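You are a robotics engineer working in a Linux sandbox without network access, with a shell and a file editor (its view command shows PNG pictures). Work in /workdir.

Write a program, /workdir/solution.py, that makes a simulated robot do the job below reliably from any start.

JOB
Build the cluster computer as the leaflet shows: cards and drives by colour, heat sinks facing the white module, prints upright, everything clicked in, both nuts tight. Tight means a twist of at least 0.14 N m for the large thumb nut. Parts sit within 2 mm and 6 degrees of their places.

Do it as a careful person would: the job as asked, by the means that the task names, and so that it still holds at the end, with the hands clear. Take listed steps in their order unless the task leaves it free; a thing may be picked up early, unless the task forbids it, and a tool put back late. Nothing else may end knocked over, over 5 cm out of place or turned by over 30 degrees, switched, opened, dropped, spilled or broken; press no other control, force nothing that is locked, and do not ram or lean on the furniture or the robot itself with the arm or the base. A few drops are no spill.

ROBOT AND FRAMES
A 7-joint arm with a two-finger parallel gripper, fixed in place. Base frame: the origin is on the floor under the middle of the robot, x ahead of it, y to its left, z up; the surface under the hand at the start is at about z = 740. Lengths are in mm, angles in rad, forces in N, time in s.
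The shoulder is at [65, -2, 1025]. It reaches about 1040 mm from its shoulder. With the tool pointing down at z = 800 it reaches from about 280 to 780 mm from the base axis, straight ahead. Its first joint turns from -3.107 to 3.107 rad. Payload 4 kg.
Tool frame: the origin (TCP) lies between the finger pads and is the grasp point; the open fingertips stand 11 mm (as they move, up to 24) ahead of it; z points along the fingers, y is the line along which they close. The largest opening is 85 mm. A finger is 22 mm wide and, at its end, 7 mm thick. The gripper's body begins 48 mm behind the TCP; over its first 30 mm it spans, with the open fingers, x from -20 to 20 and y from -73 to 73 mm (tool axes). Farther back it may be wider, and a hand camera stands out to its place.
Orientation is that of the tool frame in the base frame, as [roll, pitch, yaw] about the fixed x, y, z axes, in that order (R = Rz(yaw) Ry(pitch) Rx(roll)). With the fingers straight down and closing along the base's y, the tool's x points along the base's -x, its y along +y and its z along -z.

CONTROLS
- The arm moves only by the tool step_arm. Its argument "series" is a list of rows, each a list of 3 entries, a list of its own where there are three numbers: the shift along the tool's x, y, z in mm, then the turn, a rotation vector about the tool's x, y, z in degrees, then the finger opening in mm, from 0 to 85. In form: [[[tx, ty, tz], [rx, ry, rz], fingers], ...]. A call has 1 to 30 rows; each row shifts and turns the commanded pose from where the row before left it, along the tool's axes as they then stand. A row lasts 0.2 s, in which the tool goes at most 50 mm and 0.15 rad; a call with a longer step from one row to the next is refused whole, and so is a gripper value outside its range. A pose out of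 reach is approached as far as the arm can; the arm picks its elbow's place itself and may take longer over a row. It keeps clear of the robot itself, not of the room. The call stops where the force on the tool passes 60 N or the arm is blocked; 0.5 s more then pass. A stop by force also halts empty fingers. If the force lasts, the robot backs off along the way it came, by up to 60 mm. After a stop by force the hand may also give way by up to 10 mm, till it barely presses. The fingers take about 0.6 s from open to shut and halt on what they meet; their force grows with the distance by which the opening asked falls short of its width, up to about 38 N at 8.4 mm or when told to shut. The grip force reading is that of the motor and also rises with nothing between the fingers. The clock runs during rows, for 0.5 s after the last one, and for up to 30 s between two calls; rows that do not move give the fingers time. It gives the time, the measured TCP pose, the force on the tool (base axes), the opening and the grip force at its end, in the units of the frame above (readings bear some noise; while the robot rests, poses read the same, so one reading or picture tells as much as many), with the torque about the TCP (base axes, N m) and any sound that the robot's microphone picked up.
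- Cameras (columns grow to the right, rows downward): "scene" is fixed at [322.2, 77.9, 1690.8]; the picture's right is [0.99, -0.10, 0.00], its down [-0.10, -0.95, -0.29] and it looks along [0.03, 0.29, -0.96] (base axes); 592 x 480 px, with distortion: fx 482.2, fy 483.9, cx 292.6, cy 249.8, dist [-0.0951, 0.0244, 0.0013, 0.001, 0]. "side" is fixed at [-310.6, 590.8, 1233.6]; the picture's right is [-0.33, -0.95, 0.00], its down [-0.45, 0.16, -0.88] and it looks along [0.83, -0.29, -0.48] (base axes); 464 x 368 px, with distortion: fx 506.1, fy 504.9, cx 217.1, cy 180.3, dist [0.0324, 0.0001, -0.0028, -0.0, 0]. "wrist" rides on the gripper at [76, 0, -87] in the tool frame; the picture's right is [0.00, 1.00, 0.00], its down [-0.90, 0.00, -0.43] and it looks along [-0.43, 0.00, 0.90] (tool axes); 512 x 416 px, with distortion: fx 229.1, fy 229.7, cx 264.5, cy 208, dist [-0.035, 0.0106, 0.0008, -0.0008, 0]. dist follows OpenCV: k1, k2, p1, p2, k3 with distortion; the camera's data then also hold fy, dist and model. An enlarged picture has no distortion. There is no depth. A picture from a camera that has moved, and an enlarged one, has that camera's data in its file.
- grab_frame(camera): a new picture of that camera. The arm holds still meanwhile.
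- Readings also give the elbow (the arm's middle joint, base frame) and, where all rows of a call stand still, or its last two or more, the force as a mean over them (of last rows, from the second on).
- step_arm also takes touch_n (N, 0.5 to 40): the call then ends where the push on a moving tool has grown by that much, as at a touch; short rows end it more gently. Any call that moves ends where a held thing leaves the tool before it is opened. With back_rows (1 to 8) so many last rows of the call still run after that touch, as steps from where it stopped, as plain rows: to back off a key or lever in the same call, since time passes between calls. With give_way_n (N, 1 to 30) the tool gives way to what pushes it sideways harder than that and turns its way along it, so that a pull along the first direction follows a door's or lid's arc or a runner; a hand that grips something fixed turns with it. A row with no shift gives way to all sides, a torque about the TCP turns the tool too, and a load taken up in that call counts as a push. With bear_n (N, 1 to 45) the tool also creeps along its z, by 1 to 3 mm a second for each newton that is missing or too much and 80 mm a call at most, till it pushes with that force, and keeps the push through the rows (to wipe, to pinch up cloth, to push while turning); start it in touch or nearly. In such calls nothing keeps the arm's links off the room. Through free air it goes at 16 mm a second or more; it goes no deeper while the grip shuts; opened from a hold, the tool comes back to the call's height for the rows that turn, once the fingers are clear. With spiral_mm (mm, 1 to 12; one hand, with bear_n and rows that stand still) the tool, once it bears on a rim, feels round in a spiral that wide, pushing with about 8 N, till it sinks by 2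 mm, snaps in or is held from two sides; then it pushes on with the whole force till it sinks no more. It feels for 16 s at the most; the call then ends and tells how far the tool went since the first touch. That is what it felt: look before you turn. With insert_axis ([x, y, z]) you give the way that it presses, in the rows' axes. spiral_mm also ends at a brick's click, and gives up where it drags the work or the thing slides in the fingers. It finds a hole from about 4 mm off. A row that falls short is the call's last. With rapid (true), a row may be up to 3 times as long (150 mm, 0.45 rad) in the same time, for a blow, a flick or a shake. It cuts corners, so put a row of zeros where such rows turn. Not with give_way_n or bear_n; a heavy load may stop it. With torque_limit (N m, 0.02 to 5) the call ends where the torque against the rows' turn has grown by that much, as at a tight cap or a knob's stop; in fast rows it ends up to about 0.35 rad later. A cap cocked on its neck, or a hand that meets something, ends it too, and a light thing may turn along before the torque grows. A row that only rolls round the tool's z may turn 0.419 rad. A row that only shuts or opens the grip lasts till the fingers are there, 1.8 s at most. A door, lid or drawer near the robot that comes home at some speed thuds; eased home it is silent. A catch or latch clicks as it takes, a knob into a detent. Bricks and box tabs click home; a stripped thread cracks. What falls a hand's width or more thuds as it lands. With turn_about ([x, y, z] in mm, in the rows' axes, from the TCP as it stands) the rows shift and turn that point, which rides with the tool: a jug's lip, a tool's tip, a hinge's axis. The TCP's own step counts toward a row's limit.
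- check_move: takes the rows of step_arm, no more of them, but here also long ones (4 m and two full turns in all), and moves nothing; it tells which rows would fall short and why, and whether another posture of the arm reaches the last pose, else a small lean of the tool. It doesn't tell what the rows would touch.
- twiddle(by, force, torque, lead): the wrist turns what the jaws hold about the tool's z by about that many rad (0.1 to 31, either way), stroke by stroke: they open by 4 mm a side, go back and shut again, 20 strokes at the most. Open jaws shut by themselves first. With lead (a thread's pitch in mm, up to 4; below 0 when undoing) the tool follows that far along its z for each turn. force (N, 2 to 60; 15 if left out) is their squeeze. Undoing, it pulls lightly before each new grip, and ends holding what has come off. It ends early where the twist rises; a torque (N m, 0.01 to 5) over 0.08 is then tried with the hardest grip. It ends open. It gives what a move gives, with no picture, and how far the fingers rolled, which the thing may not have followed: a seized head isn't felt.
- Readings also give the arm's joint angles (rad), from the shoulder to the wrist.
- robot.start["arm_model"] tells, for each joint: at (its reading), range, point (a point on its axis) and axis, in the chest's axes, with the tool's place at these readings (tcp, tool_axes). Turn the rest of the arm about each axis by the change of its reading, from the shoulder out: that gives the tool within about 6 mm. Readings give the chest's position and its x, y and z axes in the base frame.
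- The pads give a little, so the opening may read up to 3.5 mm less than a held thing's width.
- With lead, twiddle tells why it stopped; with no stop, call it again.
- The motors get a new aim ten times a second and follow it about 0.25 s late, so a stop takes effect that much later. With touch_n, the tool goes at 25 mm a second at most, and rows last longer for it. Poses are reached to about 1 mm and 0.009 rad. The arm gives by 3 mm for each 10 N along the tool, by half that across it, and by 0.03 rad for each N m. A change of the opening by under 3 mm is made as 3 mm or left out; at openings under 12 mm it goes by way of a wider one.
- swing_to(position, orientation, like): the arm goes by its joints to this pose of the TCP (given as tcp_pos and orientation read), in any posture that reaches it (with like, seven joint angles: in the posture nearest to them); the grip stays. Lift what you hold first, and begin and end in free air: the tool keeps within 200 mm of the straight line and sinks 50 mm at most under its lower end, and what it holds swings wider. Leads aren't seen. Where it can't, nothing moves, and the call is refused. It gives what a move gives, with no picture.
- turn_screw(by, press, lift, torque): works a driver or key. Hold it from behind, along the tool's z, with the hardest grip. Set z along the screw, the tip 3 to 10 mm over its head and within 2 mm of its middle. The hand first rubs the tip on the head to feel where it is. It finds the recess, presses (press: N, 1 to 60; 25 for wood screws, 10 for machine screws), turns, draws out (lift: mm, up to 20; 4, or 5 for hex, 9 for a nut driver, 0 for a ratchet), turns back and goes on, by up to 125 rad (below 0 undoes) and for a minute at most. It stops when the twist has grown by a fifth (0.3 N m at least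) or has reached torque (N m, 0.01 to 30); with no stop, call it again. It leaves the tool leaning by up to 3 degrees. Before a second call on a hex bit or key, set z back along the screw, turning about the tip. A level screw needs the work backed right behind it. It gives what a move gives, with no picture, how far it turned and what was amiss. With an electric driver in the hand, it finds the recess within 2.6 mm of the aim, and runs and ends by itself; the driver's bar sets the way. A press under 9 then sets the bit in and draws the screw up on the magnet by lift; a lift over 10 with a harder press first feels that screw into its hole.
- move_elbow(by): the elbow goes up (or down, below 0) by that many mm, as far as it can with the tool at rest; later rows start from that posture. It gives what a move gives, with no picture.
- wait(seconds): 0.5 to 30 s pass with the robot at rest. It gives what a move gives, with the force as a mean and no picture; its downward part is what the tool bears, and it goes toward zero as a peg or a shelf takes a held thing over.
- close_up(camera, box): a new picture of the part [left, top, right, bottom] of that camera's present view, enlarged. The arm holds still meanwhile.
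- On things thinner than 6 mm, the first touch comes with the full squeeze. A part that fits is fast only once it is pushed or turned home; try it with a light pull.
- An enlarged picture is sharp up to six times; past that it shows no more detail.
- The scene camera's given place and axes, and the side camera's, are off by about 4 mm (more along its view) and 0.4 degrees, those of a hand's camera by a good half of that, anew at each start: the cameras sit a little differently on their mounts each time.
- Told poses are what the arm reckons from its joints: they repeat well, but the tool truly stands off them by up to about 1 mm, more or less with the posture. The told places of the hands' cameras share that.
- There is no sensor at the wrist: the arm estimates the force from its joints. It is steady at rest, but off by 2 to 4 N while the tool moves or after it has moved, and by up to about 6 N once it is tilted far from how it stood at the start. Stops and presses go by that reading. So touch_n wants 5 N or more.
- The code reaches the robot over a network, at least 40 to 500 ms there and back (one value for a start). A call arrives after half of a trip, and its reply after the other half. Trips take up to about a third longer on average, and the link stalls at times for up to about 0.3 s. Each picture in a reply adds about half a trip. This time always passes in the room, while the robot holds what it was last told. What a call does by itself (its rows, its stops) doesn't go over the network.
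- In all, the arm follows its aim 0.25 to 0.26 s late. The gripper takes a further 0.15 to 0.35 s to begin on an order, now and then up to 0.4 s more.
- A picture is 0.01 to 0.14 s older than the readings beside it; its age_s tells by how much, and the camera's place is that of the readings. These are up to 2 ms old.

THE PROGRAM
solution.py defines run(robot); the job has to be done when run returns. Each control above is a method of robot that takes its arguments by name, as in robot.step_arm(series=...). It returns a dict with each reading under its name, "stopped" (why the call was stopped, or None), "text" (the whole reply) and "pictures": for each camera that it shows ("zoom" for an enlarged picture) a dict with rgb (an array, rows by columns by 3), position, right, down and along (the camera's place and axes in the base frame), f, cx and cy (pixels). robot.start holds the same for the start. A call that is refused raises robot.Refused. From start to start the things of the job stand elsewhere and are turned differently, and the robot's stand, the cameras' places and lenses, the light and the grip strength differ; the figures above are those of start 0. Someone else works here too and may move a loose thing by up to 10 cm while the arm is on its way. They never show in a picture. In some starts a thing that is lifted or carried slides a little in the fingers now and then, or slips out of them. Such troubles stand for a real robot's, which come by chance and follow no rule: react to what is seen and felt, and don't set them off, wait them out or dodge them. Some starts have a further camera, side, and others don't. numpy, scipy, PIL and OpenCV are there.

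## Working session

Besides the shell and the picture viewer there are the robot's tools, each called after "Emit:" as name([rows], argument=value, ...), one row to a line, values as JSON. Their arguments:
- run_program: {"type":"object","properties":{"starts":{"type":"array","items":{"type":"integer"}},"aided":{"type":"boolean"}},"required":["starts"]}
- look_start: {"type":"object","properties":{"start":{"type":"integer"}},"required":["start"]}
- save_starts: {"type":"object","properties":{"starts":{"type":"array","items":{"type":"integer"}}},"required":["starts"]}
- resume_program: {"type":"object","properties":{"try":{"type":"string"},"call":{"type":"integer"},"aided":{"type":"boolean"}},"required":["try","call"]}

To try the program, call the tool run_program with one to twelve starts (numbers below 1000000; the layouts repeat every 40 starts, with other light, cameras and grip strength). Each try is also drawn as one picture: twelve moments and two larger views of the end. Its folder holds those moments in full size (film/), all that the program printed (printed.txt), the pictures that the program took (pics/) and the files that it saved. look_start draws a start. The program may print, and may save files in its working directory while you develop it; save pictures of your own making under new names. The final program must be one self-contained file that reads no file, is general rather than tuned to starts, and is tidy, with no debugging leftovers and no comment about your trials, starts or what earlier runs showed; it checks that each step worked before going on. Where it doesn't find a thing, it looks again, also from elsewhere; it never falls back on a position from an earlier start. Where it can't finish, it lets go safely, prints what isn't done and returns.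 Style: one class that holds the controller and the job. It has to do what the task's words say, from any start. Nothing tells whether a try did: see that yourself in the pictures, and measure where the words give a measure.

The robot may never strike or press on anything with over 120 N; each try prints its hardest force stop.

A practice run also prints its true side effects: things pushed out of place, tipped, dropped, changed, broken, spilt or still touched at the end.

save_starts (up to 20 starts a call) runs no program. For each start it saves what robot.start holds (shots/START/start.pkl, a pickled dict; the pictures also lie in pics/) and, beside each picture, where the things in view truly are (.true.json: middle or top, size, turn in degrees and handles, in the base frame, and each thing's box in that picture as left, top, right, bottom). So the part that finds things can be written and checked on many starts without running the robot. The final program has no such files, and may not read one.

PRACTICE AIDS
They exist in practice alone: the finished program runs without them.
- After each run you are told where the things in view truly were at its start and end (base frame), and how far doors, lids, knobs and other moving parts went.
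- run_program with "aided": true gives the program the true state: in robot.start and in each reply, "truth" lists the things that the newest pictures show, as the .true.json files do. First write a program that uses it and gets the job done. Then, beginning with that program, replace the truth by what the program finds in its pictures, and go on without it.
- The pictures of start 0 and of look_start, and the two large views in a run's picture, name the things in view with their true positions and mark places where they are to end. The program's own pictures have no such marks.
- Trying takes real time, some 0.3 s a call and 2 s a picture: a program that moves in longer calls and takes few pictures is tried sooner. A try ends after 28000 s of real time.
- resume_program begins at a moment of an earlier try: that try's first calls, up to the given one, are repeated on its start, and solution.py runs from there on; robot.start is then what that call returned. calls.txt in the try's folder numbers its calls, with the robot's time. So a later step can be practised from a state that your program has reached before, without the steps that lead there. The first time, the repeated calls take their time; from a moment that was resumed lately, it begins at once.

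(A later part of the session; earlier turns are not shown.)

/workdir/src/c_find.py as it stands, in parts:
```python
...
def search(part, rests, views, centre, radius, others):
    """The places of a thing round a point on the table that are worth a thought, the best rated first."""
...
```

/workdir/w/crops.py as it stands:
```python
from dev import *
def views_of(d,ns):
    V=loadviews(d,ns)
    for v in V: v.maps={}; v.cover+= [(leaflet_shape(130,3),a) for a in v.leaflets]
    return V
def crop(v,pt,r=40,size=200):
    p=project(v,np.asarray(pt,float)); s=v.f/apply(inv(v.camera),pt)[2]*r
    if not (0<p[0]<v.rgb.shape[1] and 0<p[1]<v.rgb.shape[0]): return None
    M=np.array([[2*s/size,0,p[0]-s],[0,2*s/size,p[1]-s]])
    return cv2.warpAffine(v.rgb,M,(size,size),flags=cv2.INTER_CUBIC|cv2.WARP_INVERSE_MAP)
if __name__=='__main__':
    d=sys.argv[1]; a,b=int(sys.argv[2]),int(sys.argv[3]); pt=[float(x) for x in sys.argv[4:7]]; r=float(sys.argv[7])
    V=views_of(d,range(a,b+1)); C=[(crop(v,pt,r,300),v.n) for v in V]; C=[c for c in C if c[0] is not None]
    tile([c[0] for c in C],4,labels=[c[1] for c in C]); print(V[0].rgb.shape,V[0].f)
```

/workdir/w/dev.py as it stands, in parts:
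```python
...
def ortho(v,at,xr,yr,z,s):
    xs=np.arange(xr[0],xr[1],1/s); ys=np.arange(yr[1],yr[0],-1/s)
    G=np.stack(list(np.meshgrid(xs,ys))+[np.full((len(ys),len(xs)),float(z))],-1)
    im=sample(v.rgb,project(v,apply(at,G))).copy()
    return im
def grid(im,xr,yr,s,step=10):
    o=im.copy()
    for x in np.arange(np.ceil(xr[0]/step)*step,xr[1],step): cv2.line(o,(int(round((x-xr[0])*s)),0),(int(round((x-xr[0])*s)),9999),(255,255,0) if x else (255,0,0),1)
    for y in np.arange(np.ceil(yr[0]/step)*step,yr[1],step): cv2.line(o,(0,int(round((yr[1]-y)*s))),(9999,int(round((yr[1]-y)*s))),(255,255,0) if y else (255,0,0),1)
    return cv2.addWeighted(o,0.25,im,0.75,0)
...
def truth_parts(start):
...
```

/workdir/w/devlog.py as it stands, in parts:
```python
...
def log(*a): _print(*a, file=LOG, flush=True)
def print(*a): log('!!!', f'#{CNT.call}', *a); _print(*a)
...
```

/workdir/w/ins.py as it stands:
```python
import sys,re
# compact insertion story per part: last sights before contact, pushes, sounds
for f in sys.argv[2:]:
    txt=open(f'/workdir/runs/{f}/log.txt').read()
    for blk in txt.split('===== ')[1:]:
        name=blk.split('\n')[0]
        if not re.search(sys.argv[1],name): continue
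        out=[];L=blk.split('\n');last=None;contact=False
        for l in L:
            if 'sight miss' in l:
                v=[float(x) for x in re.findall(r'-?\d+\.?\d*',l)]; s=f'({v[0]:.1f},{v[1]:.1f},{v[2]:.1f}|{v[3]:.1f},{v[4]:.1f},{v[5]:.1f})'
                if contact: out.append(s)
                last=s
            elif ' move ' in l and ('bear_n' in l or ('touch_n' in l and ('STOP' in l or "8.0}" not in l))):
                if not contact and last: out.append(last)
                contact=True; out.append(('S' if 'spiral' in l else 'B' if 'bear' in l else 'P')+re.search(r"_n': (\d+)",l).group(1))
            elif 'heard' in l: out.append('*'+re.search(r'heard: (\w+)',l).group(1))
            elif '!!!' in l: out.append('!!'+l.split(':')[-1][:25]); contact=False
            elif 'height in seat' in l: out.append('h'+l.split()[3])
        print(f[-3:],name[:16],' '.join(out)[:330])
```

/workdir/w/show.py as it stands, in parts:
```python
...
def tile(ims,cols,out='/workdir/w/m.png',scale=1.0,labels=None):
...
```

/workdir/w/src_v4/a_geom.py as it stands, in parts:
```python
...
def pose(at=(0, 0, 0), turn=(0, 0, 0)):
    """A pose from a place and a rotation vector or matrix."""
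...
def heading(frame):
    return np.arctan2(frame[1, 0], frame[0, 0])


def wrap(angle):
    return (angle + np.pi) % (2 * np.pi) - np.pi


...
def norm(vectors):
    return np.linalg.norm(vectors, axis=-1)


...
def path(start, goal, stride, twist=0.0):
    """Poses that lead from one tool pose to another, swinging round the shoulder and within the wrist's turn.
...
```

Emit:
run_program(starts=[294,301,273,283,279,268,291,299,281,284])

```text
start 294: the program ran to its end; ended at 610 s after 446 calls; force stops 0; side effects: none; picture: runs/025_start294/film.png
truly, at the start (base frame, mm): cluster chassis middle [289.0, 536.0, 789.0], turned -41.0 degrees; cream card guide middle [286.0, 885.0, 760.0], turned -116.0 degrees; cream card guide middle [225.0, 704.0, 760.0], turned 75.0 degrees; cooling fan middle [510.0, 473.0, 765.0], turned 145.0 degrees; silver pillar middle [324.0, 697.0, 785.0], turned -64.0 degrees; silver pillar middle [344.0, 658.0, 785.0], turned -64.0 degrees; black top plate middle [260.0, 334.0, 754.0], turned -46.0 degrees; green backplane middle [39.0, 750.0, 756.0], turned 57.0 degrees; orange power module middle [328.0, 369.0, 754.0], turned 22.0 degrees; white network module middle [389.0, 351.0, 754.0], turned 140.0 degrees; red compute card middle [112.0, 639.0, 782.0], turned -44.0 degrees; red flash drive middle [447.0, 423.0, 763.0], turned -46.0 degrees; yellow compute card middle [69.0, 681.0, 782.0], turned -44.0 degrees; yellow flash drive middle [491.0, 378.0, 763.0], turned -46.0 degrees; green compute card middle [134.0, 618.0, 782.0], turned -44.0 degrees; green flash drive middle [424.0, 446.0, 763.0], turned -46.0 degrees
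truly, at the end (base frame, mm): cluster chassis middle [288.0, 535.0, 789.0], turned -41.0 degrees; cream card guide middle [258.0, 501.0, 769.0], turned 139.0 degrees; cream card guide middle [305.0, 554.0, 769.0], turned -41.0 degrees; cooling fan middle [318.0, 569.0, 774.0], turned 139.0 degrees; silver pillar middle [349.0, 467.0, 786.0], turned -75.0 degrees; silver pillar middle [214.0, 586.0, 786.0], turned -35.0 degrees; black top plate middle [281.0, 527.0, 825.0], turned -41.0 degrees; green backplane middle [282.0, 527.0, 761.0], turned -41.0 degrees; orange power module middle [231.0, 571.0, 772.0], turned -41.0 degrees; white network module middle [332.0, 483.0, 772.0], turned -41.0 degrees; red compute card middle [254.0, 552.0, 798.0], turned -41.0 degrees; red flash drive middle [253.0, 553.0, 846.0], turned -42.0 degrees; yellow compute card middle [273.0, 535.0, 798.0], turned -42.0 degrees; yellow flash drive middle [272.0, 536.0, 846.0], turned -42.0 degrees; green compute card middle [293.0, 518.0, 798.0], turned -41.0 degrees; green flash drive middle [292.0, 519.0, 846.0], turned -41.0 degrees
The cluster computer is built.

start 301: the program ran to its end; ended at 640 s after 459 calls; force stops 0; side effects: none; picture: runs/025_start301/film.png
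truly, at the start (base frame, mm): cluster chassis middle [546.0, 169.0, 789.0], turned -90.0 degrees; cream card guide middle [640.0, 354.0, 760.0], turned -82.0 degrees; cream card guide middle [765.0, 357.0, 760.0], turned 100.0 degrees; cooling fan middle [721.0, 71.0, 765.0], turned 146.0 degrees; silver pillar middle [660.0, 257.0, 785.0], turned -75.0 degrees; silver pillar middle [672.0, 215.0, 785.0], turned -75.0 degrees; black top plate middle [423.0, 35.0, 754.0], turned -99.0 degrees; green backplane middle [406.0, 351.0, 755.0], turned -97.0 degrees; orange power module middle [524.0, 13.0, 754.0], turned 22.0 degrees; white network module middle [517.0, -43.0, 754.0], turned -89.0 degrees; red compute card middle [556.0, 376.0, 782.0], turned -72.0 degrees; red flash drive middle [587.0, 3.0, 763.0], turned -87.0 degrees; yellow compute card middle [538.0, 433.0, 782.0], turned -72.0 degrees; yellow flash drive middle [590.0, -61.0, 763.0], turned -87.0 degrees; green compute card middle [566.0, 348.0, 782.0], turned -72.0 degrees; green flash drive middle [585.0, 35.0, 763.0], turned -87.0 degrees
truly, at the end (base frame, mm): cluster chassis middle [547.0, 169.0, 789.0], turned -90.0 degrees; cream card guide middle [572.0, 169.0, 769.0], turned -90.0 degrees; cream card guide middle [501.0, 169.0, 769.0], turned 90.0 degrees; cooling fan middle [593.0, 169.0, 774.0], turned 90.0 degrees; silver pillar middle [536.0, 79.0, 786.0], turned -68.0 degrees; silver pillar middle [536.0, 258.0, 786.0], turned -65.0 degrees; black top plate middle [537.0, 170.0, 825.0], turned -90.0 degrees; green backplane middle [537.0, 169.0, 761.0], turned -90.0 degrees; orange power module middle [537.0, 236.0, 771.0], turned -90.0 degrees; white network module middle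 [537.0, 102.0, 772.0], turned -91.0 degrees; red compute card middle [536.0, 206.0, 798.0], turned -90.0 degrees; red flash drive middle [536.0, 208.0, 846.0], turned -90.0 degrees; yellow compute card middle [536.0, 180.0, 798.0], turned -90.0 degrees; yellow flash drive middle [537.0, 182.0, 846.0], turned -90.0 degrees; green compute card middle [537.0, 154.0, 798.0], turned -90.0 degrees; green flash drive middle [537.0, 156.0, 846.0], turned -90.0 degrees
nut: it slipped out of the fingers
The cluster computer is built.

start 273: the program ran to its end; ended at 747 s after 463 calls; force stops 0; side effects: none; picture: runs/025_start273/film.png
truly, at the start (base frame, mm): cluster chassis middle [365.0, 439.0, 789.0], turned -45.0 degrees; cream card guide middle [472.0, 615.0, 760.0], turned 133.0 degrees; cream card guide middle [254.0, 668.0, 760.0], turned 137.0 degrees; cooling fan middle [602.0, 402.0, 765.0], turned 110.0 degrees; silver pillar middle [387.0, 609.0, 785.0], turned -64.0 degrees; silver pillar middle [406.0, 569.0, 785.0], turned -64.0 degrees; black top plate middle [322.0, 259.0, 754.0], turned -49.0 degrees; green backplane middle [100.0, 506.0, 755.0], turned 133.0 degrees; orange power module middle [426.0, 259.0, 754.0], turned -34.0 degrees; white network module middle [473.0, 304.0, 754.0], turned -156.0 degrees; red compute card middle [195.0, 555.0, 782.0], turned -67.0 degrees; red flash drive middle [529.0, 368.0, 763.0], turned -45.0 degrees; yellow compute card middle [172.0, 610.0, 782.0], turned -67.0 degrees; yellow flash drive middle [575.0, 323.0, 763.0], turned -45.0 degrees; green compute card middle [207.0, 527.0, 782.0], turned -67.0 degrees; green flash drive middle [507.0, 391.0, 763.0], turned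 -45.0 degrees
truly, at the end (base frame, mm): cluster chassis middle [365.0, 439.0, 789.0], turned -45.0 degrees; cream card guide middle [333.0, 408.0, 769.0], turned 135.0 degrees; cream card guide middle [383.0, 457.0, 769.0], turned -45.0 degrees; cooling fan middle [397.0, 473.0, 774.0], turned 135.0 degrees; silver pillar middle [294.0, 497.0, 786.0], turned -50.0 degrees; silver pillar middle [422.0, 369.0, 786.0], turned -80.0 degrees; black top plate middle [358.0, 433.0, 825.0], turned -45.0 degrees; green backplane middle [358.0, 432.0, 761.0], turned -45.0 degrees; orange power module middle [310.0, 480.0, 771.0], turned -45.0 degrees; white network module middle [405.0, 385.0, 771.0], turned -45.0 degrees; red compute card middle [332.0, 459.0, 798.0], turned -45.0 degrees; red flash drive middle [331.0, 460.0, 846.0], turned -45.0 degrees; yellow compute card middle [350.0, 441.0, 798.0], turned -45.0 degrees; yellow flash drive middle [350.0, 443.0, 847.0], turned -45.0 degrees; green compute card middle [368.0, 422.0, 798.0], turned -46.0 degrees; green flash drive middle [367.0, 423.0, 846.0], turned -45.0 degrees
backplane: it slipped out of the fingers
nut: it slipped out of the fingers
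The cluster computer is built.

start 283: the program ran to its end; ended at 827 s after 510 calls; force stops 0; side effects: none; picture: runs/025_start283/film.png
truly, at the start (base frame, mm): cluster chassis middle [387.0, 490.0, 789.0], turned -38.0 degrees; cream card guide middle [264.0, 687.0, 760.0], turned -45.0 degrees; cream card guide middle [302.0, 740.0, 760.0], turned 109.0 degrees; cooling fan middle [439.0, 226.0, 765.0], turned 99.0 degrees; silver pillar middle [364.0, 681.0, 785.0], turned -51.0 degrees; silver pillar middle [391.0, 647.0, 785.0], turned -51.0 degrees; black top plate middle [335.0, 351.0, 754.0], turned -37.0 degrees; green backplane middle [147.0, 566.0, 754.0], turned 138.0 degrees; orange power module middle [505.0, 382.0, 754.0], turned -66.0 degrees; white network module middle [486.0, 305.0, 754.0], turned -110.0 degrees; red compute card middle [256.0, 604.0, 782.0], turned -43.0 degrees; red flash drive middle [600.0, 444.0, 763.0], turned -61.0 degrees; yellow compute card middle [212.0, 645.0, 782.0], turned -43.0 degrees; yellow flash drive middle [631.0, 388.0, 763.0], turned -61.0 degrees; green compute card middle [277.0, 583.0, 782.0], turned -43.0 degrees; green flash drive middle [584.0, 472.0, 763.0], turned -61.0 degrees
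truly, at the end (base frame, mm): cluster chassis middle [387.0, 489.0, 789.0], turned -38.0 degrees; cream card guide middle [402.0, 509.0, 769.0], turned -38.0 degrees; cream card guide middle [359.0, 453.0, 769.0], turned 142.0 degrees; cooling fan middle [415.0, 525.0, 774.0], turned 142.0 degrees; silver pillar middle [364.0, 681.0, 785.0], turned -51.0 degrees; silver pillar middle [391.0, 647.0, 785.0], turned -51.0 degrees; black top plate middle [335.0, 351.0, 754.0], turned -37.0 degrees; green backplane middle [380.0, 481.0, 761.0], turned -38.0 degrees; orange power module middle [328.0, 523.0, 771.0], turned 142.0 degrees; white network module middle [433.0, 441.0, 771.0], turned -38.0 degrees; red compute card middle [351.0, 504.0, 798.0], turned -38.0 degrees; red flash drive middle [600.0, 444.0, 763.0], turned -61.0 degrees; yellow compute card middle [372.0, 488.0, 798.0], turned -38.0 degrees; yellow flash drive middle [631.0, 388.0, 763.0], turned -61.0 degrees; green compute card middle [392.0, 472.0, 798.0], turned -38.0 degrees; green flash drive middle [584.0, 472.0, 763.0], turned -61.0 degrees
pillar: it is not where it was seen
pillar: it is not where it was seen
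pillar: it is not where it was seen
pillar: it is not where it was seen
pillar: it is not where it was seen
pillar: it is not where it was seen
pillar: it is not where it was seen
pillar: it is not where it was seen
pillar: the hand has no room to take it
pillar: it is not where it was seen
Stopping: the pillar could not be built in.
Not built in: pillar, pillar, plate, nut, nut, red drive, yellow drive, green drive, blue drive.

start 279: the program ran to its end; ended at 608 s after 433 calls; force stops 0; side effects: none; picture: runs/025_start279/film.png
truly, at the start (base frame, mm): cluster chassis middle [338.0, 524.0, 789.0], turned -48.0 degrees; cream card guide middle [424.0, 695.0, 760.0], turned 109.0 degrees; cream card guide middle [222.0, 726.0, 760.0], turned -29.0 degrees; cooling fan middle [592.0, 469.0, 765.0], turned -57.0 degrees; silver pillar middle [374.0, 657.0, 785.0], turned -54.0 degrees; silver pillar middle [400.0, 622.0, 785.0], turned -54.0 degrees; black top plate middle [314.0, 345.0, 754.0], turned -55.0 degrees; green backplane middle [88.0, 553.0, 755.0], turned 146.0 degrees; orange power module middle [416.0, 383.0, 754.0], turned -54.0 degrees; white network module middle [461.0, 332.0, 754.0], turned -95.0 degrees; red compute card middle [185.0, 641.0, 782.0], turned -48.0 degrees; red flash drive middle [477.0, 418.0, 763.0], turned -47.0 degrees; yellow compute card middle [146.0, 686.0, 782.0], turned -48.0 degrees; yellow flash drive middle [520.0, 371.0, 763.0], turned -47.0 degrees; green compute card middle [205.0, 618.0, 782.0], turned -48.0 degrees; green flash drive middle [455.0, 442.0, 763.0], turned -47.0 degrees
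truly, at the end (base frame, mm): cluster chassis middle [338.0, 524.0, 789.0], turned -48.0 degrees; cream card guide middle [357.0, 541.0, 769.0], turned -48.0 degrees; cream card guide middle [305.0, 494.0, 769.0], turned 132.0 degrees; cooling fan middle [373.0, 556.0, 774.0], turned -48.0 degrees; silver pillar middle [271.0, 584.0, 786.0], turned -42.0 degrees; silver pillar middle [391.0, 450.0, 786.0], turned -72.0 degrees; black top plate middle [331.0, 518.0, 825.0], turned -48.0 degrees; green backplane middle [331.0, 518.0, 761.0], turned -48.0 degrees; orange power module middle [286.0, 568.0, 771.0], turned -48.0 degrees; white network module middle [376.0, 468.0, 771.0], turned -48.0 degrees; red compute card middle [306.0, 546.0, 798.0], turned -49.0 degrees; red flash drive middle [305.0, 547.0, 846.0], turned -49.0 degrees; yellow compute card middle [324.0, 526.0, 798.0], turned -48.0 degrees; yellow flash drive middle [323.0, 528.0, 846.0], turned -49.0 degrees; green compute card middle [341.0, 507.0, 798.0], turned -48.0 degrees; green flash drive middle [340.0, 508.0, 846.0], turned -49.0 degrees
The cluster computer is built.

start 268: the program ran to its end; ended at 1284 s after 751 calls; force stops 0; side effects: none; picture: runs/025_start268/film.png
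truly, at the start (base frame, mm): cluster chassis middle [244.0, 495.0, 789.0], turned 145.0 degrees; cream card guide middle [155.0, 673.0, 760.0], turned -40.0 degrees; cream card guide middle [196.0, 729.0, 760.0], turned 98.0 degrees; cooling fan middle [488.0, 424.0, 765.0], turned 171.0 degrees; silver pillar middle [299.0, 645.0, 785.0], turned -34.0 degrees; silver pillar middle [335.0, 621.0, 785.0], turned -34.0 degrees; black top plate middle [196.0, 363.0, 754.0], turned -43.0 degrees; green backplane middle [-16.0, 537.0, 755.0], turned -19.0 degrees; orange power module middle [322.0, 353.0, 754.0], turned 55.0 degrees; white network module middle [308.0, 217.0, 754.0], turned 175.0 degrees; red compute card middle [88.0, 629.0, 782.0], turned -57.0 degrees; red flash drive middle [382.0, 384.0, 763.0], turned -46.0 degrees; yellow compute card middle [55.0, 679.0, 782.0], turned -57.0 degrees; yellow flash drive middle [426.0, 338.0, 763.0], turned -46.0 degrees; green compute card middle [105.0, 604.0, 782.0], turned -57.0 degrees; green flash drive middle [360.0, 407.0, 763.0], turned -46.0 degrees
truly, at the end (base frame, mm): cluster chassis middle [243.0, 492.0, 789.0], turned 145.0 degrees; cream card guide middle [269.0, 529.0, 769.0], turned -35.0 degrees; cream card guide middle [229.0, 471.0, 769.0], turned 145.0 degrees; cooling fan middle [217.0, 455.0, 774.0], turned 145.0 degrees; silver pillar middle [322.0, 448.0, 786.0], turned -40.0 degrees; silver pillar middle [175.0, 552.0, 786.0], turned -9.0 degrees; black top plate middle [249.0, 501.0, 825.0], turned -35.0 degrees; green backplane middle [249.0, 500.0, 761.0], turned 145.0 degrees; orange power module middle [304.0, 462.0, 772.0], turned 145.0 degrees; white network module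 middle [194.0, 538.0, 772.0], turned 145.0 degrees; red compute card middle [280.0, 479.0, 798.0], turned 145.0 degrees; red flash drive middle [281.0, 478.0, 846.0], turned -36.0 degrees; yellow compute card middle [258.0, 494.0, 798.0], turned 145.0 degrees; yellow flash drive middle [259.0, 493.0, 846.0], turned -35.0 degrees; green compute card middle [237.0, 509.0, 798.0], turned 145.0 degrees; green flash drive middle [360.0, 407.0, 763.0], turned -46.0 degrees
green drive: it is not where it was seen
green drive: it is nowhere to be seen
green drive: it is not where it was seen
green drive: it is nowhere to be seen
green drive: it is not where it was seen
green drive: it is nowhere to be seen
green drive: it is not where it was seen
green drive: it is nowhere to be seen
green drive: it is not where it was seen
green drive: it is nowhere to be seen
Stopping: the green drive could not be built in.
Not built in: green drive, blue drive.

start 291: the program ran to its end; ended at 604 s after 435 calls; force stops 0; side effects: none; picture: runs/025_start291/film.png
truly, at the start (base frame, mm): cluster chassis middle [294.0, 461.0, 789.0], turned -49.0 degrees; cream card guide middle [199.0, 636.0, 760.0], turned 117.0 degrees; cream card guide middle [264.0, 681.0, 760.0], turned -58.0 degrees; cooling fan middle [495.0, 410.0, 765.0], turned 54.0 degrees; silver pillar middle [349.0, 637.0, 785.0], turned -75.0 degrees; silver pillar middle [360.0, 595.0, 785.0], turned -75.0 degrees; black top plate middle [266.0, 246.0, 754.0], turned -33.0 degrees; green backplane middle [60.0, 408.0, 752.0], turned -47.0 degrees; orange power module middle [386.0, 307.0, 754.0], turned -49.0 degrees; white network module middle [401.0, 248.0, 754.0], turned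 35.0 degrees; red compute card middle [123.0, 578.0, 782.0], turned -50.0 degrees; red flash drive middle [441.0, 348.0, 763.0], turned -43.0 degrees; yellow compute card middle [84.0, 624.0, 782.0], turned -50.0 degrees; yellow flash drive middle [488.0, 304.0, 763.0], turned -43.0 degrees; green compute card middle [142.0, 555.0, 782.0], turned -50.0 degrees; green flash drive middle [418.0, 370.0, 763.0], turned -43.0 degrees
truly, at the end (base frame, mm): cluster chassis middle [293.0, 461.0, 789.0], turned -48.0 degrees; cream card guide middle [312.0, 478.0, 769.0], turned -48.0 degrees; cream card guide middle [259.0, 431.0, 769.0], turned 132.0 degrees; cooling fan middle [328.0, 491.0, 774.0], turned 132.0 degrees; silver pillar middle [346.0, 386.0, 786.0], turned -100.0 degrees; silver pillar middle [226.0, 521.0, 786.0], turned -70.0 degrees; black top plate middle [285.0, 454.0, 825.0], turned -49.0 degrees; green backplane middle [286.0, 454.0, 761.0], turned -48.0 degrees; orange power module middle [242.0, 504.0, 771.0], turned -49.0 degrees; white network module middle [331.0, 404.0, 771.0], turned -48.0 degrees; red compute card middle [262.0, 482.0, 798.0], turned -49.0 degrees; red flash drive middle [261.0, 484.0, 849.0], turned -49.0 degrees; yellow compute card middle [278.0, 462.0, 798.0], turned -49.0 degrees; yellow flash drive middle [277.0, 464.0, 846.0], turned -49.0 degrees; green compute card middle [296.0, 443.0, 798.0], turned -48.0 degrees; green flash drive middle [295.0, 444.0, 846.0], turned -48.0 degrees
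The cluster computer is built.

start 299: the program ran to its end; ended at 1074 s after 805 calls; force stops 0; side effects: none; picture: runs/025_start299/film.png
truly, at the start (base frame, mm): cluster chassis middle [329.0, 445.0, 789.0], turned -47.0 degrees; cream card guide middle [222.0, 638.0, 760.0], turned -44.0 degrees; cream card guide middle [280.0, 701.0, 760.0], turned -7.0 degrees; cooling fan middle [496.0, 515.0, 765.0], turned 37.0 degrees; silver pillar middle [334.0, 588.0, 785.0], turned -50.0 degrees; silver pillar middle [362.0, 554.0, 785.0], turned -50.0 degrees; black top plate middle [331.0, 255.0, 754.0], turned -44.0 degrees; green backplane middle [149.0, 419.0, 757.0], turned 113.0 degrees; orange power module middle [433.0, 289.0, 754.0], turned 34.0 degrees; white network module middle [462.0, 221.0, 754.0], turned -56.0 degrees; red compute card middle [184.0, 558.0, 782.0], turned -56.0 degrees; red flash drive middle [507.0, 340.0, 763.0], turned -46.0 degrees; yellow compute card middle [150.0, 608.0, 782.0], turned -56.0 degrees; yellow flash drive middle [551.0, 294.0, 763.0], turned -46.0 degrees; green compute card middle [201.0, 534.0, 782.0], turned -56.0 degrees; green flash drive middle [485.0, 363.0, 763.0], turned -46.0 degrees
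truly, at the end (base frame, mm): cluster chassis middle [329.0, 445.0, 789.0], turned -46.0 degrees; cream card guide middle [347.0, 462.0, 769.0], turned -47.0 degrees; cream card guide middle [296.0, 414.0, 769.0], turned 134.0 degrees; cooling fan middle [362.0, 477.0, 774.0], turned -46.0 degrees; silver pillar middle [383.0, 372.0, 786.0], turned -70.0 degrees; silver pillar middle [260.0, 503.0, 786.0], turned -37.0 degrees; black top plate middle [321.0, 437.0, 825.0], turned -47.0 degrees; green backplane middle [322.0, 438.0, 761.0], turned -46.0 degrees; orange power module middle [276.0, 486.0, 772.0], turned -47.0 degrees; white network module middle [368.0, 389.0, 771.0], turned -47.0 degrees; red compute card middle [296.0, 465.0, 798.0], turned -47.0 degrees; red flash drive middle [295.0, 466.0, 846.0], turned -47.0 degrees; yellow compute card middle [314.0, 446.0, 798.0], turned -47.0 degrees; yellow flash drive middle [313.0, 447.0, 846.0], turned -47.0 degrees; green compute card middle [332.0, 427.0, 798.0], turned -47.0 degrees; green flash drive middle [331.0, 429.0, 846.0], turned -47.0 degrees
blue drive: it slipped out of the fingers
blue drive: it is nowhere to be seen
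blue drive: it is nowhere to be seen
blue drive: it is nowhere to be seen
blue drive: it is nowhere to be seen
blue drive: it is nowhere to be seen
blue drive: it is nowhere to be seen
blue drive: it is nowhere to be seen
blue drive: it is nowhere to be seen
blue drive: it is nowhere to be seen
Stopping: the blue drive could not be built in.
Not built in: blue drive.

start 281: the program ran to its end; ended at 594 s after 437 calls; force stops 0; side effects: none; picture: runs/025_start281/film.png
truly, at the start (base frame, mm): cluster chassis middle [390.0, 345.0, 789.0], turned -45.0 degrees; cream card guide middle [319.0, 594.0, 760.0], turned -53.0 degrees; cream card guide middle [404.0, 536.0, 760.0], turned 22.0 degrees; cooling fan middle [640.0, 343.0, 765.0], turned -69.0 degrees; silver pillar middle [447.0, 490.0, 785.0], turned -20.0 degrees; silver pillar middle [488.0, 474.0, 785.0], turned -20.0 degrees; black top plate middle [346.0, 163.0, 754.0], turned -51.0 degrees; green backplane middle [176.0, 350.0, 758.0], turned -25.0 degrees; orange power module middle [524.0, 174.0, 754.0], turned 120.0 degrees; white network module middle [476.0, 202.0, 754.0], turned 135.0 degrees; red compute card middle [225.0, 466.0, 782.0], turned -49.0 degrees; red flash drive middle [556.0, 268.0, 763.0], turned -56.0 degrees; yellow compute card middle [185.0, 511.0, 782.0], turned -49.0 degrees; yellow flash drive middle [592.0, 214.0, 763.0], turned -56.0 degrees; green compute card middle [244.0, 443.0, 782.0], turned -49.0 degrees; green flash drive middle [539.0, 294.0, 763.0], turned -56.0 degrees
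truly, at the end (base frame, mm): cluster chassis middle [390.0, 345.0, 789.0], turned -45.0 degrees; cream card guide middle [408.0, 363.0, 769.0], turned -45.0 degrees; cream card guide middle [358.0, 313.0, 769.0], turned 135.0 degrees; cooling fan middle [422.0, 378.0, 774.0], turned -45.0 degrees; silver pillar middle [447.0, 275.0, 786.0], turned -34.0 degrees; silver pillar middle [319.0, 401.0, 786.0], turned -4.0 degrees; black top plate middle [383.0, 338.0, 825.0], turned -45.0 degrees; green backplane middle [383.0, 338.0, 761.0], turned -45.0 degrees; orange power module middle [336.0, 385.0, 771.0], turned -46.0 degrees; white network module middle [431.0, 291.0, 771.0], turned -45.0 degrees; red compute card middle [357.0, 364.0, 798.0], turned -45.0 degrees; red flash drive middle [356.0, 365.0, 846.0], turned -44.0 degrees; yellow compute card middle [375.0, 346.0, 798.0], turned -45.0 degrees; yellow flash drive middle [374.0, 347.0, 846.0], turned -46.0 degrees; green compute card middle [394.0, 327.0, 798.0], turned -45.0 degrees; green flash drive middle [393.0, 329.0, 846.0], turned -45.0 degrees
The cluster computer is built.

start 284: the program ran to its end; ended at 885 s after 536 calls; force stops 0; side effects: none; picture: runs/025_start284/film.png
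truly, at the start (base frame, mm): cluster chassis middle [386.0, 415.0, 789.0], turned -47.0 degrees; cream card guide middle [259.0, 584.0, 760.0], turned -41.0 degrees; cream card guide middle [304.0, 674.0, 760.0], turned -106.0 degrees; cooling fan middle [629.0, 400.0, 765.0], turned -156.0 degrees; silver pillar middle [432.0, 595.0, 785.0], turned -74.0 degrees; silver pillar middle [445.0, 553.0, 785.0], turned -74.0 degrees; black top plate middle [420.0, 225.0, 754.0], turned -44.0 degrees; green backplane middle [200.0, 380.0, 758.0], turned 155.0 degrees; orange power module middle [475.0, 282.0, 754.0], turned -24.0 degrees; white network module middle [557.0, 256.0, 754.0], turned -15.0 degrees; red compute card middle [231.0, 515.0, 782.0], turned -44.0 degrees; red flash drive middle [576.0, 343.0, 763.0], turned -53.0 degrees; yellow compute card middle [188.0, 556.0, 782.0], turned -44.0 degrees; yellow flash drive middle [615.0, 292.0, 763.0], turned -53.0 degrees; green compute card middle [253.0, 494.0, 782.0], turned -44.0 degrees; green flash drive middle [557.0, 369.0, 763.0], turned -53.0 degrees
truly, at the end (base frame, mm): cluster chassis middle [385.0, 413.0, 789.0], turned -47.0 degrees; cream card guide middle [404.0, 430.0, 769.0], turned -47.0 degrees; cream card guide middle [352.0, 383.0, 769.0], turned 132.0 degrees; cooling fan middle [419.0, 445.0, 774.0], turned -48.0 degrees; silver pillar middle [318.0, 472.0, 786.0], turned -61.0 degrees; silver pillar middle [438.0, 340.0, 786.0], turned -91.0 degrees; black top plate middle [378.0, 407.0, 825.0], turned -48.0 degrees; green backplane middle [378.0, 406.0, 761.0], turned -47.0 degrees; orange power module middle [333.0, 456.0, 771.0], turned -47.0 degrees; white network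 module middle [423.0, 357.0, 772.0], turned -48.0 degrees; red compute card middle [353.0, 434.0, 798.0], turned -48.0 degrees; red flash drive middle [352.0, 435.0, 846.0], turned -48.0 degrees; yellow compute card middle [370.0, 414.0, 798.0], turned -47.0 degrees; yellow flash drive middle [369.0, 416.0, 846.0], turned -48.0 degrees; green compute card middle [388.0, 395.0, 798.0], turned -48.0 degrees; green flash drive middle [387.0, 397.0, 846.0], turned -48.0 degrees
backplane: it slipped out of the fingers
guide: it slipped out of the fingers
The cluster computer is built.
```

```bash
cd /workdir; for s in 301 273 299 284; do echo "--- $s"; grep -B4 -A1 "slipped" runs/025_start$s/log.txt | grep -v "saved\|confirm" | sed -E 's/miss \[[^]]*\]//; s/; the commanded pose is now the measured one//' | cut -c1-150; grep -A14 "slipped" runs/025_start$s/log.txt | grep -E "search|plan" | cut -c1-150; done
```

```text
--- 301
  #338 move [744.5 157.3 766.1 -90.    0.1]   F [-0.3, -1.1, 0.7] gap 20.1 t=502.8 
  #339 says stopped in row 2: the held thing left the tool
  #339 move [744.6 157.1 781.2 -90.    0.1]   F [-0.4, -1.1, 0.2] gap 0.0 t=504.0 STOP
!!! #339 nut: it slipped out of the fingers
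    search nut 0.66 (0.66/0.97) [741. 165.  -0.]
    plan 20 [ 0.    0.   26.53] cost 0.00 gap 30.0 [  0.24 700.9  766.45  -0.    -0.     0.81] 0.7s
--- 273
  #41 move [  88.6  518.4  775.5 -136.8    5.8]   F [-1.0, 0.5, 0.8] gap 8.8 t=94.8 
  #42 move [  88.5  518.5  801.6 -136.8    5.7]   F [-0.5, 1.4, -1.5] gap 7.3 t=96.3 
  #43 says stopped in row 1: the held thing left the tool
  #43 move [366.7 424.3 887.8  44.9   0.2]   F [0.3, 0.6, -1.0] gap 0.0 t=97.1 STOP
!!! #43 backplane: it slipped out of the fingers
--
  #333 move [ 457.   490.8  766.5 -179.9    0.2]   F [-0.3, 0.6, 0.0] gap 19.5 t=571.8 
  #334 move [ 457.   490.9  781.6 -179.9    0.2]   F [-0.7, 1.0, -2.1] gap 19.5 t=573.0 
  #335 says stopped in row 5: the held thing left the tool
  #335 move [294.4 496.9 885.  164.9   0.1]   F [0.1, 0.8, -0.4] gap 0.0 t=575.2 STOP
!!! #335 nut: it slipped out of the fingers
!!! #43 backplane: it slipped out of the fingers
    search backplane 0.72 (0.72/0.78) [ 97. 506. 130.] | 0.07 (0.50/0.09) [114. 486. -50.]
    plan 9 [13.   -0.   27.69] cost 0.33 gap 17.0 [  1.54 555.94 775.2   -0.04   0.12   2.3 ] 0.4s
    search nut 0.77 (0.77/0.98) [500. 506.  -0.] | 0.00 (0.13/0.00) [271. 406.  -0.] | 0.00 (0.00/0.00) [330. 363.   0.]
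    plan 20 [ 0.    0.   26.53] cost 0.00 gap 30.0 [  0.85 670.84 765.7    0.    -0.     1.24] 1.0s
--- 299
  #430 move [528.9 317.5 789.2 135.    0.1]   F [1.0, 3.6, 4.4] gap 17.1 t=626.9 
  #431 move [529.2 317.4 809.3 135.    0.1]   F [-0.1, 3.0, 3.6] gap 17.1 t=628.0 
  #432 says heard: thud | stopped in row 7: the held thing left the tool
  #432 move [349.1 410.4 928.1 133.3   0.1]   F [0.5, 2.1, 3.4] gap 0.0 t=630.2 STOP
!!! #432 blue drive: it slipped out of the fingers
    search blue drive 0.00 (0.25/0.00) [265. 414.  39.] | 0.00 (0.19/0.00) [275. 403.  41.]
    search blue drive 
--- 284
  #41 move [200.3 379.4 777.8 154.8   0.4]   F [-0.5, -1.0, 0.3] gap 46.0 t=89.5 
  #42 move [200.7 379.4 804.2 154.9   0.3]   F [1.4, -0.4, -2.6] gap 46.0 t=90.8 
  #43 says stopped in row 29: the held thing left the tool
  #43 move [378.6 407.3 885.4 -47.6   0.3]   F [-0.9, -0.5, 0.0] gap 35.6 t=97.2 STOP
!!! #43 backplane: it slipped out of the fingers
--
  #152 move [304.4 672.1 788.5  74.1   0.1]   F [0.7, -0.8, -0.9] gap 12.0 t=258.9 
  #153 says stopped in row 2: the held thing left the tool
  #153 move [304.3 672.2 803.4  74.1   0.2]   F [-0.1, -0.5, 0.2] gap 0.0 t=260.3 STOP
!!! #153 guide: it slipped out of the fingers
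!!! #43 backplane: it slipped out of the fingers
    search backplane 0.55 (0.55/0.67) [362. 400. -47.] | 0.11 (0.50/0.13) [345. 419. 133.] | 0.09 (0.47/0.12) [344. 420. 132.]
    plan 9 [-13.     0.    27.69] cost 0.33 gap 17.0 [  0.88 534.55 784.39   0.11   0.1   -0.13] 0.4s
    search guide 0.76 (0.76/0.93) [304. 674.  74.]
    plan 12 [ 0.   0.  48.2] cost 0.00 gap 22.0 [  1.22 716.91 788.83  -0.     0.     0.06] 0.1s
```

```bash
cd /workdir; awk '/===== 10/{f=1} f' runs/025_start283/log.txt | grep -E "confirm|plan|search pil" | head -8 | cut -c1-170;  awk '/===== 2 /{f=1} /===== 3 /{f=0} f' runs/025_start283/log.txt | grep -E "confirm|plan|heard" | cut -c1-170; grep "search orange" runs/025_start283/log.txt | head -1; awk '/===== 17/{f=1} f' runs/025_start268/log.txt | grep -E "confirm|plan|search green d" | head -6 | cut -c1-170; python3 w/ins.py 'drive' 025_start{291,294,301,279,281,284} | cut -c1-200
```

```text
    plan 12 [ 4.2  -0.   77.83] cost 0.33 gap 22.0 [  1.2  700.14 825.79  -0.11  -0.13  -0.68] 2.7s
    confirm pic290 step [ 0.4  -0.45 -0.06 -0.03 -0.01  0.  ] sup 0.74 match 1.00 n 57 at [ 364.1  680.1  747.9 -150.     0.3]
    confirm pic293 step [ 0.08  0.02 -0.03 -0.05 -0.   -0.  ] sup 0.79 match 0.15 n 61 at [ 364.   680.   747.9 -150.     0.3]
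    search pillar 0.31 (0.31/0.93) [292. 619.  -0.] | 0.29 (0.29/0.86) [230. 674.  -0.] | 0.29 (0.29/0.94) [233. 663.   0.]
    search pillar 0.41 (0.41/0.94) [ 20. 708.  -0.] | 0.37 (0.37/0.98) [ 93. 302.  -0.] | 0.36 (0.36/0.98) [577. 469.   0.]
    search pillar 0.57 (0.57/0.81) [ 10. 664.  -0.] | 0.52 (0.52/0.79) [-10. 685.  -0.] | 0.46 (0.46/0.85) [ 18. 655.  -0.]
    plan 12 [ 0.   0.  78.2] cost 0.00 gap 22.0 [  1.64 665.9  826.4    0.01   0.     0.98] 0.4s
    confirm pic327 step [-0.02 -0.15 -0.   -0.01  0.    0.  ] sup 0.14 match 0.98 n 10 at [ 10.1 663.7 748.2 150.    0.3]
    plan 34 [ 0.    0.   35.06] cost 0.00 gap 44.0 [  0.71 584.41 774.43   0.    -0.    -1.85] 0.1s
    confirm pic96 step [ -0.94   0.67   0.19   0.04   0.   179.81] sup 0.82 match 1.00 n 76 at [504.5 381.1 739.6 114.1   0.1]
    plan 34 [ 0.    0.   35.06] cost 0.00 gap 44.0 [  0.71 585.28 774.61   0.    -0.     1.28] 0.1s
    confirm pic98 step [  -1.09   -0.65    0.13    0.01    0.01 -179.78] sup 0.82 match 0.87 n 77 at [505.5 380.4 739.7 -65.7   0.1]
    plan 34 [ 0.    0.   35.06] cost 0.00 gap 44.0 [  0.71 585.6  774.74   0.    -0.    -1.85] 0.1s
    confirm pic100 step [ -1.01  -0.62   0.12   0.04  -0.   179.82] sup 0.82 match 1.00 n 76 at [504.6 381.1 739.8 114.1   0.1]
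    confirm pic103 step [  -0.74   -0.89    0.08   -0.01    0.01 -179.89] sup 0.82 match 0.84 n 80 at [505.7 380.8 739.9 -65.8   0.1]
    search orange module 0.84 (0.84/0.97) [504. 380. -66.] | 0.57 (0.57/0.73) [198. 521. -41.] | 0.38 (0.38/0.76) [ 820.  454. -110.]
    plan 17 [ 0.    0.   44.13] cost 0.00 gap 27.0 [  0.94 506.41 789.49   0.    -0.     1.39] 0.1s
    confirm pic425 step [-0.2   0.13 -0.05 -0.   -0.01  0.86] sup 0.78 match 0.42 n 61 at [359.8 408.  745.3 134.    0. ]
    confirm pic428 step [-0.28 -0.06  0.03  0.   -0.    0.28] sup 0.65 match 0.00 n 14 at [360.1 407.8 745.3 134.3   0. ]
    search green drive 
    search green drive 
    search green drive 
291 15 red drive *snap (-0.1,-0.5,10.9|-0.0,-0.3,-0.2) P8 (0.1,0.2,2.9|-0.2,-0.3,-0.2) h2.2
291 16 yellow drive (-0.2,0.1,11.3|0.1,0.4,0.2) P8 (-0.4,0.1,6.3|0.1,0.4,0.2) *snap P17 h1.2
291 17 green drive (0.2,0.0,10.7|0.0,0.1,0.2) P8 (-0.6,0.4,4.4|0.4,0.1,0.2) *snap P17 h-0.0
291 18 blue drive (0.3,-0.3,11.0|-0.2,0.4,-0.3) P8 (0.1,0.8,5.9|0.1,0.5,-0.2) *snap P17 h-0.1 !!!!! #435 The cluster comp
294 15 red drive (-0.7,0.0,10.8|0.1,-0.1,0.1) P8 (0.6,-0.1,6.0|0.1,-0.0,0.1) *snap P17 h-0.5
294 16 yellow drive (0.2,-0.4,11.6|0.2,0.0,0.3) P8 (0.6,-0.5,6.5|0.3,0.0,0.4) *snap P17 h-1.4
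294 17 green drive (-0.5,0.0,10.9|-0.1,0.0,0.1) P8 (-0.4,-0.6,5.9|-0.1,-0.1,0.1) *snap P17 h0.4
294 18 blue drive (-0.1,-0.1,11.4|0.2,0.0,-0.0) P8 (0.7,-0.5,6.8|0.2,0.0,-0.0) *snap P17 h-1.1 !!!!! #446 The cluster comp
301 15 red drive (0.3,0.5,10.8|0.1,-0.2,-0.1) P8 (0.3,0.0,6.4|0.1,-0.1,-0.1) *snap P17 h-1.3
301 16 yellow drive (0.2,0.2,11.1|0.3,0.4,0.1) P8 (1.0,-0.3,8.0|0.3,0.3,0.1) *snap P17 h-0.8
301 17 green drive (-0.7,0.4,10.6|-0.0,-0.1,-0.2) P8 (0.1,-0.2,7.3|0.1,0.0,-0.2) *snap P17 h0.0
301 18 blue drive (-0.1,0.6,10.7|0.4,-0.2,-0.3) P8 (0.1,-0.0,5.6|0.4,-0.2,-0.2) *snap P17 h-0.0 !!!!! #459 The cluster comp
279 15 red drive (-0.1,-0.3,10.8|-0.1,0.2,-0.2) P8 (0.5,-0.6,5.8|-0.1,0.1,-0.3) *snap P17 h-1.4
279 16 yellow drive (-0.1,0.4,10.4|0.1,-0.2,-0.4) P8 (0.4,-0.0,4.6|0.0,-0.4,-0.5) *snap P17 h-1.2
279 17 green drive (-0.2,0.7,10.7|-0.0,-0.1,0.0) P8 (-0.2,-0.0,6.5|-0.1,-0.3,-0.0) *snap P17 h-0.4
279 18 blue drive (0.2,0.0,10.1|0.0,-0.1,-0.2) P8 (0.7,-0.9,7.4|-0.0,-0.3,-0.1) *snap P17 h-0.9 !!!!! #433 The cluster comp
281 15 red drive (0.1,-0.4,10.9|0.1,0.2,0.1) P8 (-0.0,0.6,6.3|0.1,0.1,0.1) *snap P17 h0.1
281 16 yellow drive (-0.1,0.8,11.2|-0.2,0.3,0.2) P8 (-0.1,1.0,6.1|-0.2,0.3,0.1) *snap P17 h0.0
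281 17 green drive (-0.2,-0.3,10.8|-0.3,0.2,0.1) P8 (-0.5,0.5,6.2|-0.4,0.0,0.1) *snap P17 h-0.2
281 18 blue drive (0.1,0.1,10.6|0.0,0.0,-0.1) P8 (0.4,0.9,6.0|0.1,0.1,-0.0) *snap P17 h-0.6 !!!!! #437 The cluster comp
284 15 red drive (-0.6,-0.2,11.5|0.2,0.3,-0.2) P8 (-0.2,-0.5,6.4|0.3,0.3,-0.2) *snap P17 h-1.1
284 16 yellow drive (-0.1,-0.1,11.2|-0.0,0.0,0.1) P8 (0.3,0.0,6.6|0.0,-0.0,0.0) *snap P17 h0.5
284 17 green drive (0.1,0.3,11.3|0.0,0.2,-0.1) P8 (-0.1,0.0,6.0|0.0,0.1,-0.2) *snap P17 h-0.6
284 18 blue drive (0.2,-0.3,10.7|-0.0,0.3,-0.0) P8 (0.6,-0.6,7.3|-0.1,0.2,-0.0) *snap P17 h-0.4 !!!!! #536 The cluster comp
```

```bash
cd /workdir/w; python3 - <<'E'
from crops import *
V=views_of('025_start283',[96,98,100,103,*range(12,30)])
C=[crop(v,[505,381,765],30,240) for v in V]; C=[(c,v.n) for c,v in zip(C,V) if c is not None]
V=views_of('025_start299',range(433,440)); 
tile([c[0] for c in C][-5:]+[cv2.resize(v.rgb,None,fx=.6,fy=.6,interpolation=cv2.INTER_AREA) for v in V],5,labels=[c[1] for c in C][-5:]+[v.n for v in V])
E
```

```text
(no output)
```

View /workdir/w/m.png

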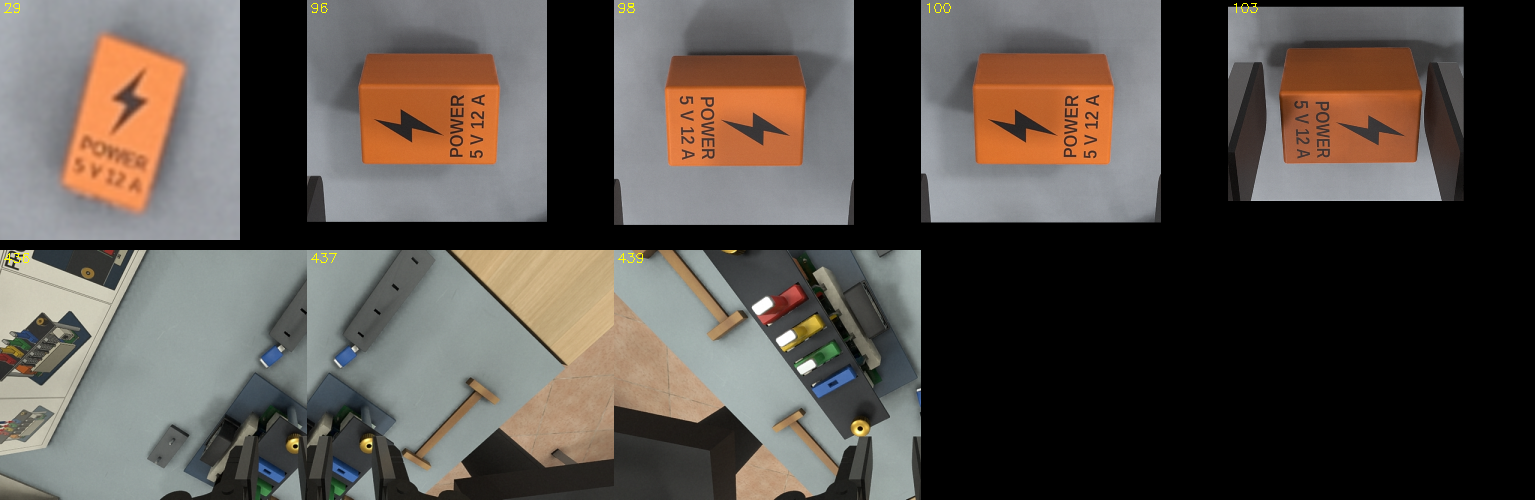

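```bash
cd /workdir/w; cat > tm.py <<'E'
from crops import *
import re,os
S=[]
for d in sorted(glob.glob('/workdir/runs/02[45]_*')):
    s=int(d.split('start')[-1]); txt=open(d+'/log.txt').read(); _,P=truth_parts(s)
    for k in (1,2,3,4):
        m=re.search(rf'===== {k} .*?(?======|\Z)',txt,re.S)
        if not m: continue
        for n,at in re.findall(r'confirm pic(\d+) .* at \[(.*)\]',m.group(0)):
            x,y,z,yaw,_=map(float,at.split()); T=[p for p in P if p.name==P[k].name and norm(p.at[:2,3]-(x,y))<5]
            if not T: continue
            flip=abs(wrap(heading(T[0].at)-np.radians(yaw)))>1.5
            v=views_of(os.path.basename(d),[int(n)])[0]; S.append((k,s,int(n),pose((x,y,z),(np.radians(yaw)+np.pi*flip)*Z),v,flip))
pickle.dump(S,open('mods.pkl','wb'))
ims=[ortho(v,at,(-13,13),(-19,19),28,5) for k,s,n,at,v,f in S if k==1][::2][:12]+[ortho(v,at,(-13,13),(-19,19),28,5) for k,s,n,at,v,f in S if k==2][::3][:12]
ims[0]=grid(ims[0],(-13,13),(-19,19),5,5); ims[12]=grid(ims[12],(-13,13),(-19,19),5,5)
tile(ims,12); print([(k,s,n) for k,s,n,at,v,f in S if f])
E
python3 tm.py
```

```text
[(2, 249, 95), (2, 258, 104), (1, 260, 60), (2, 260, 94), (2, 268, 79), (2, 283, 96), (2, 283, 100), (2, 301, 86)]
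```

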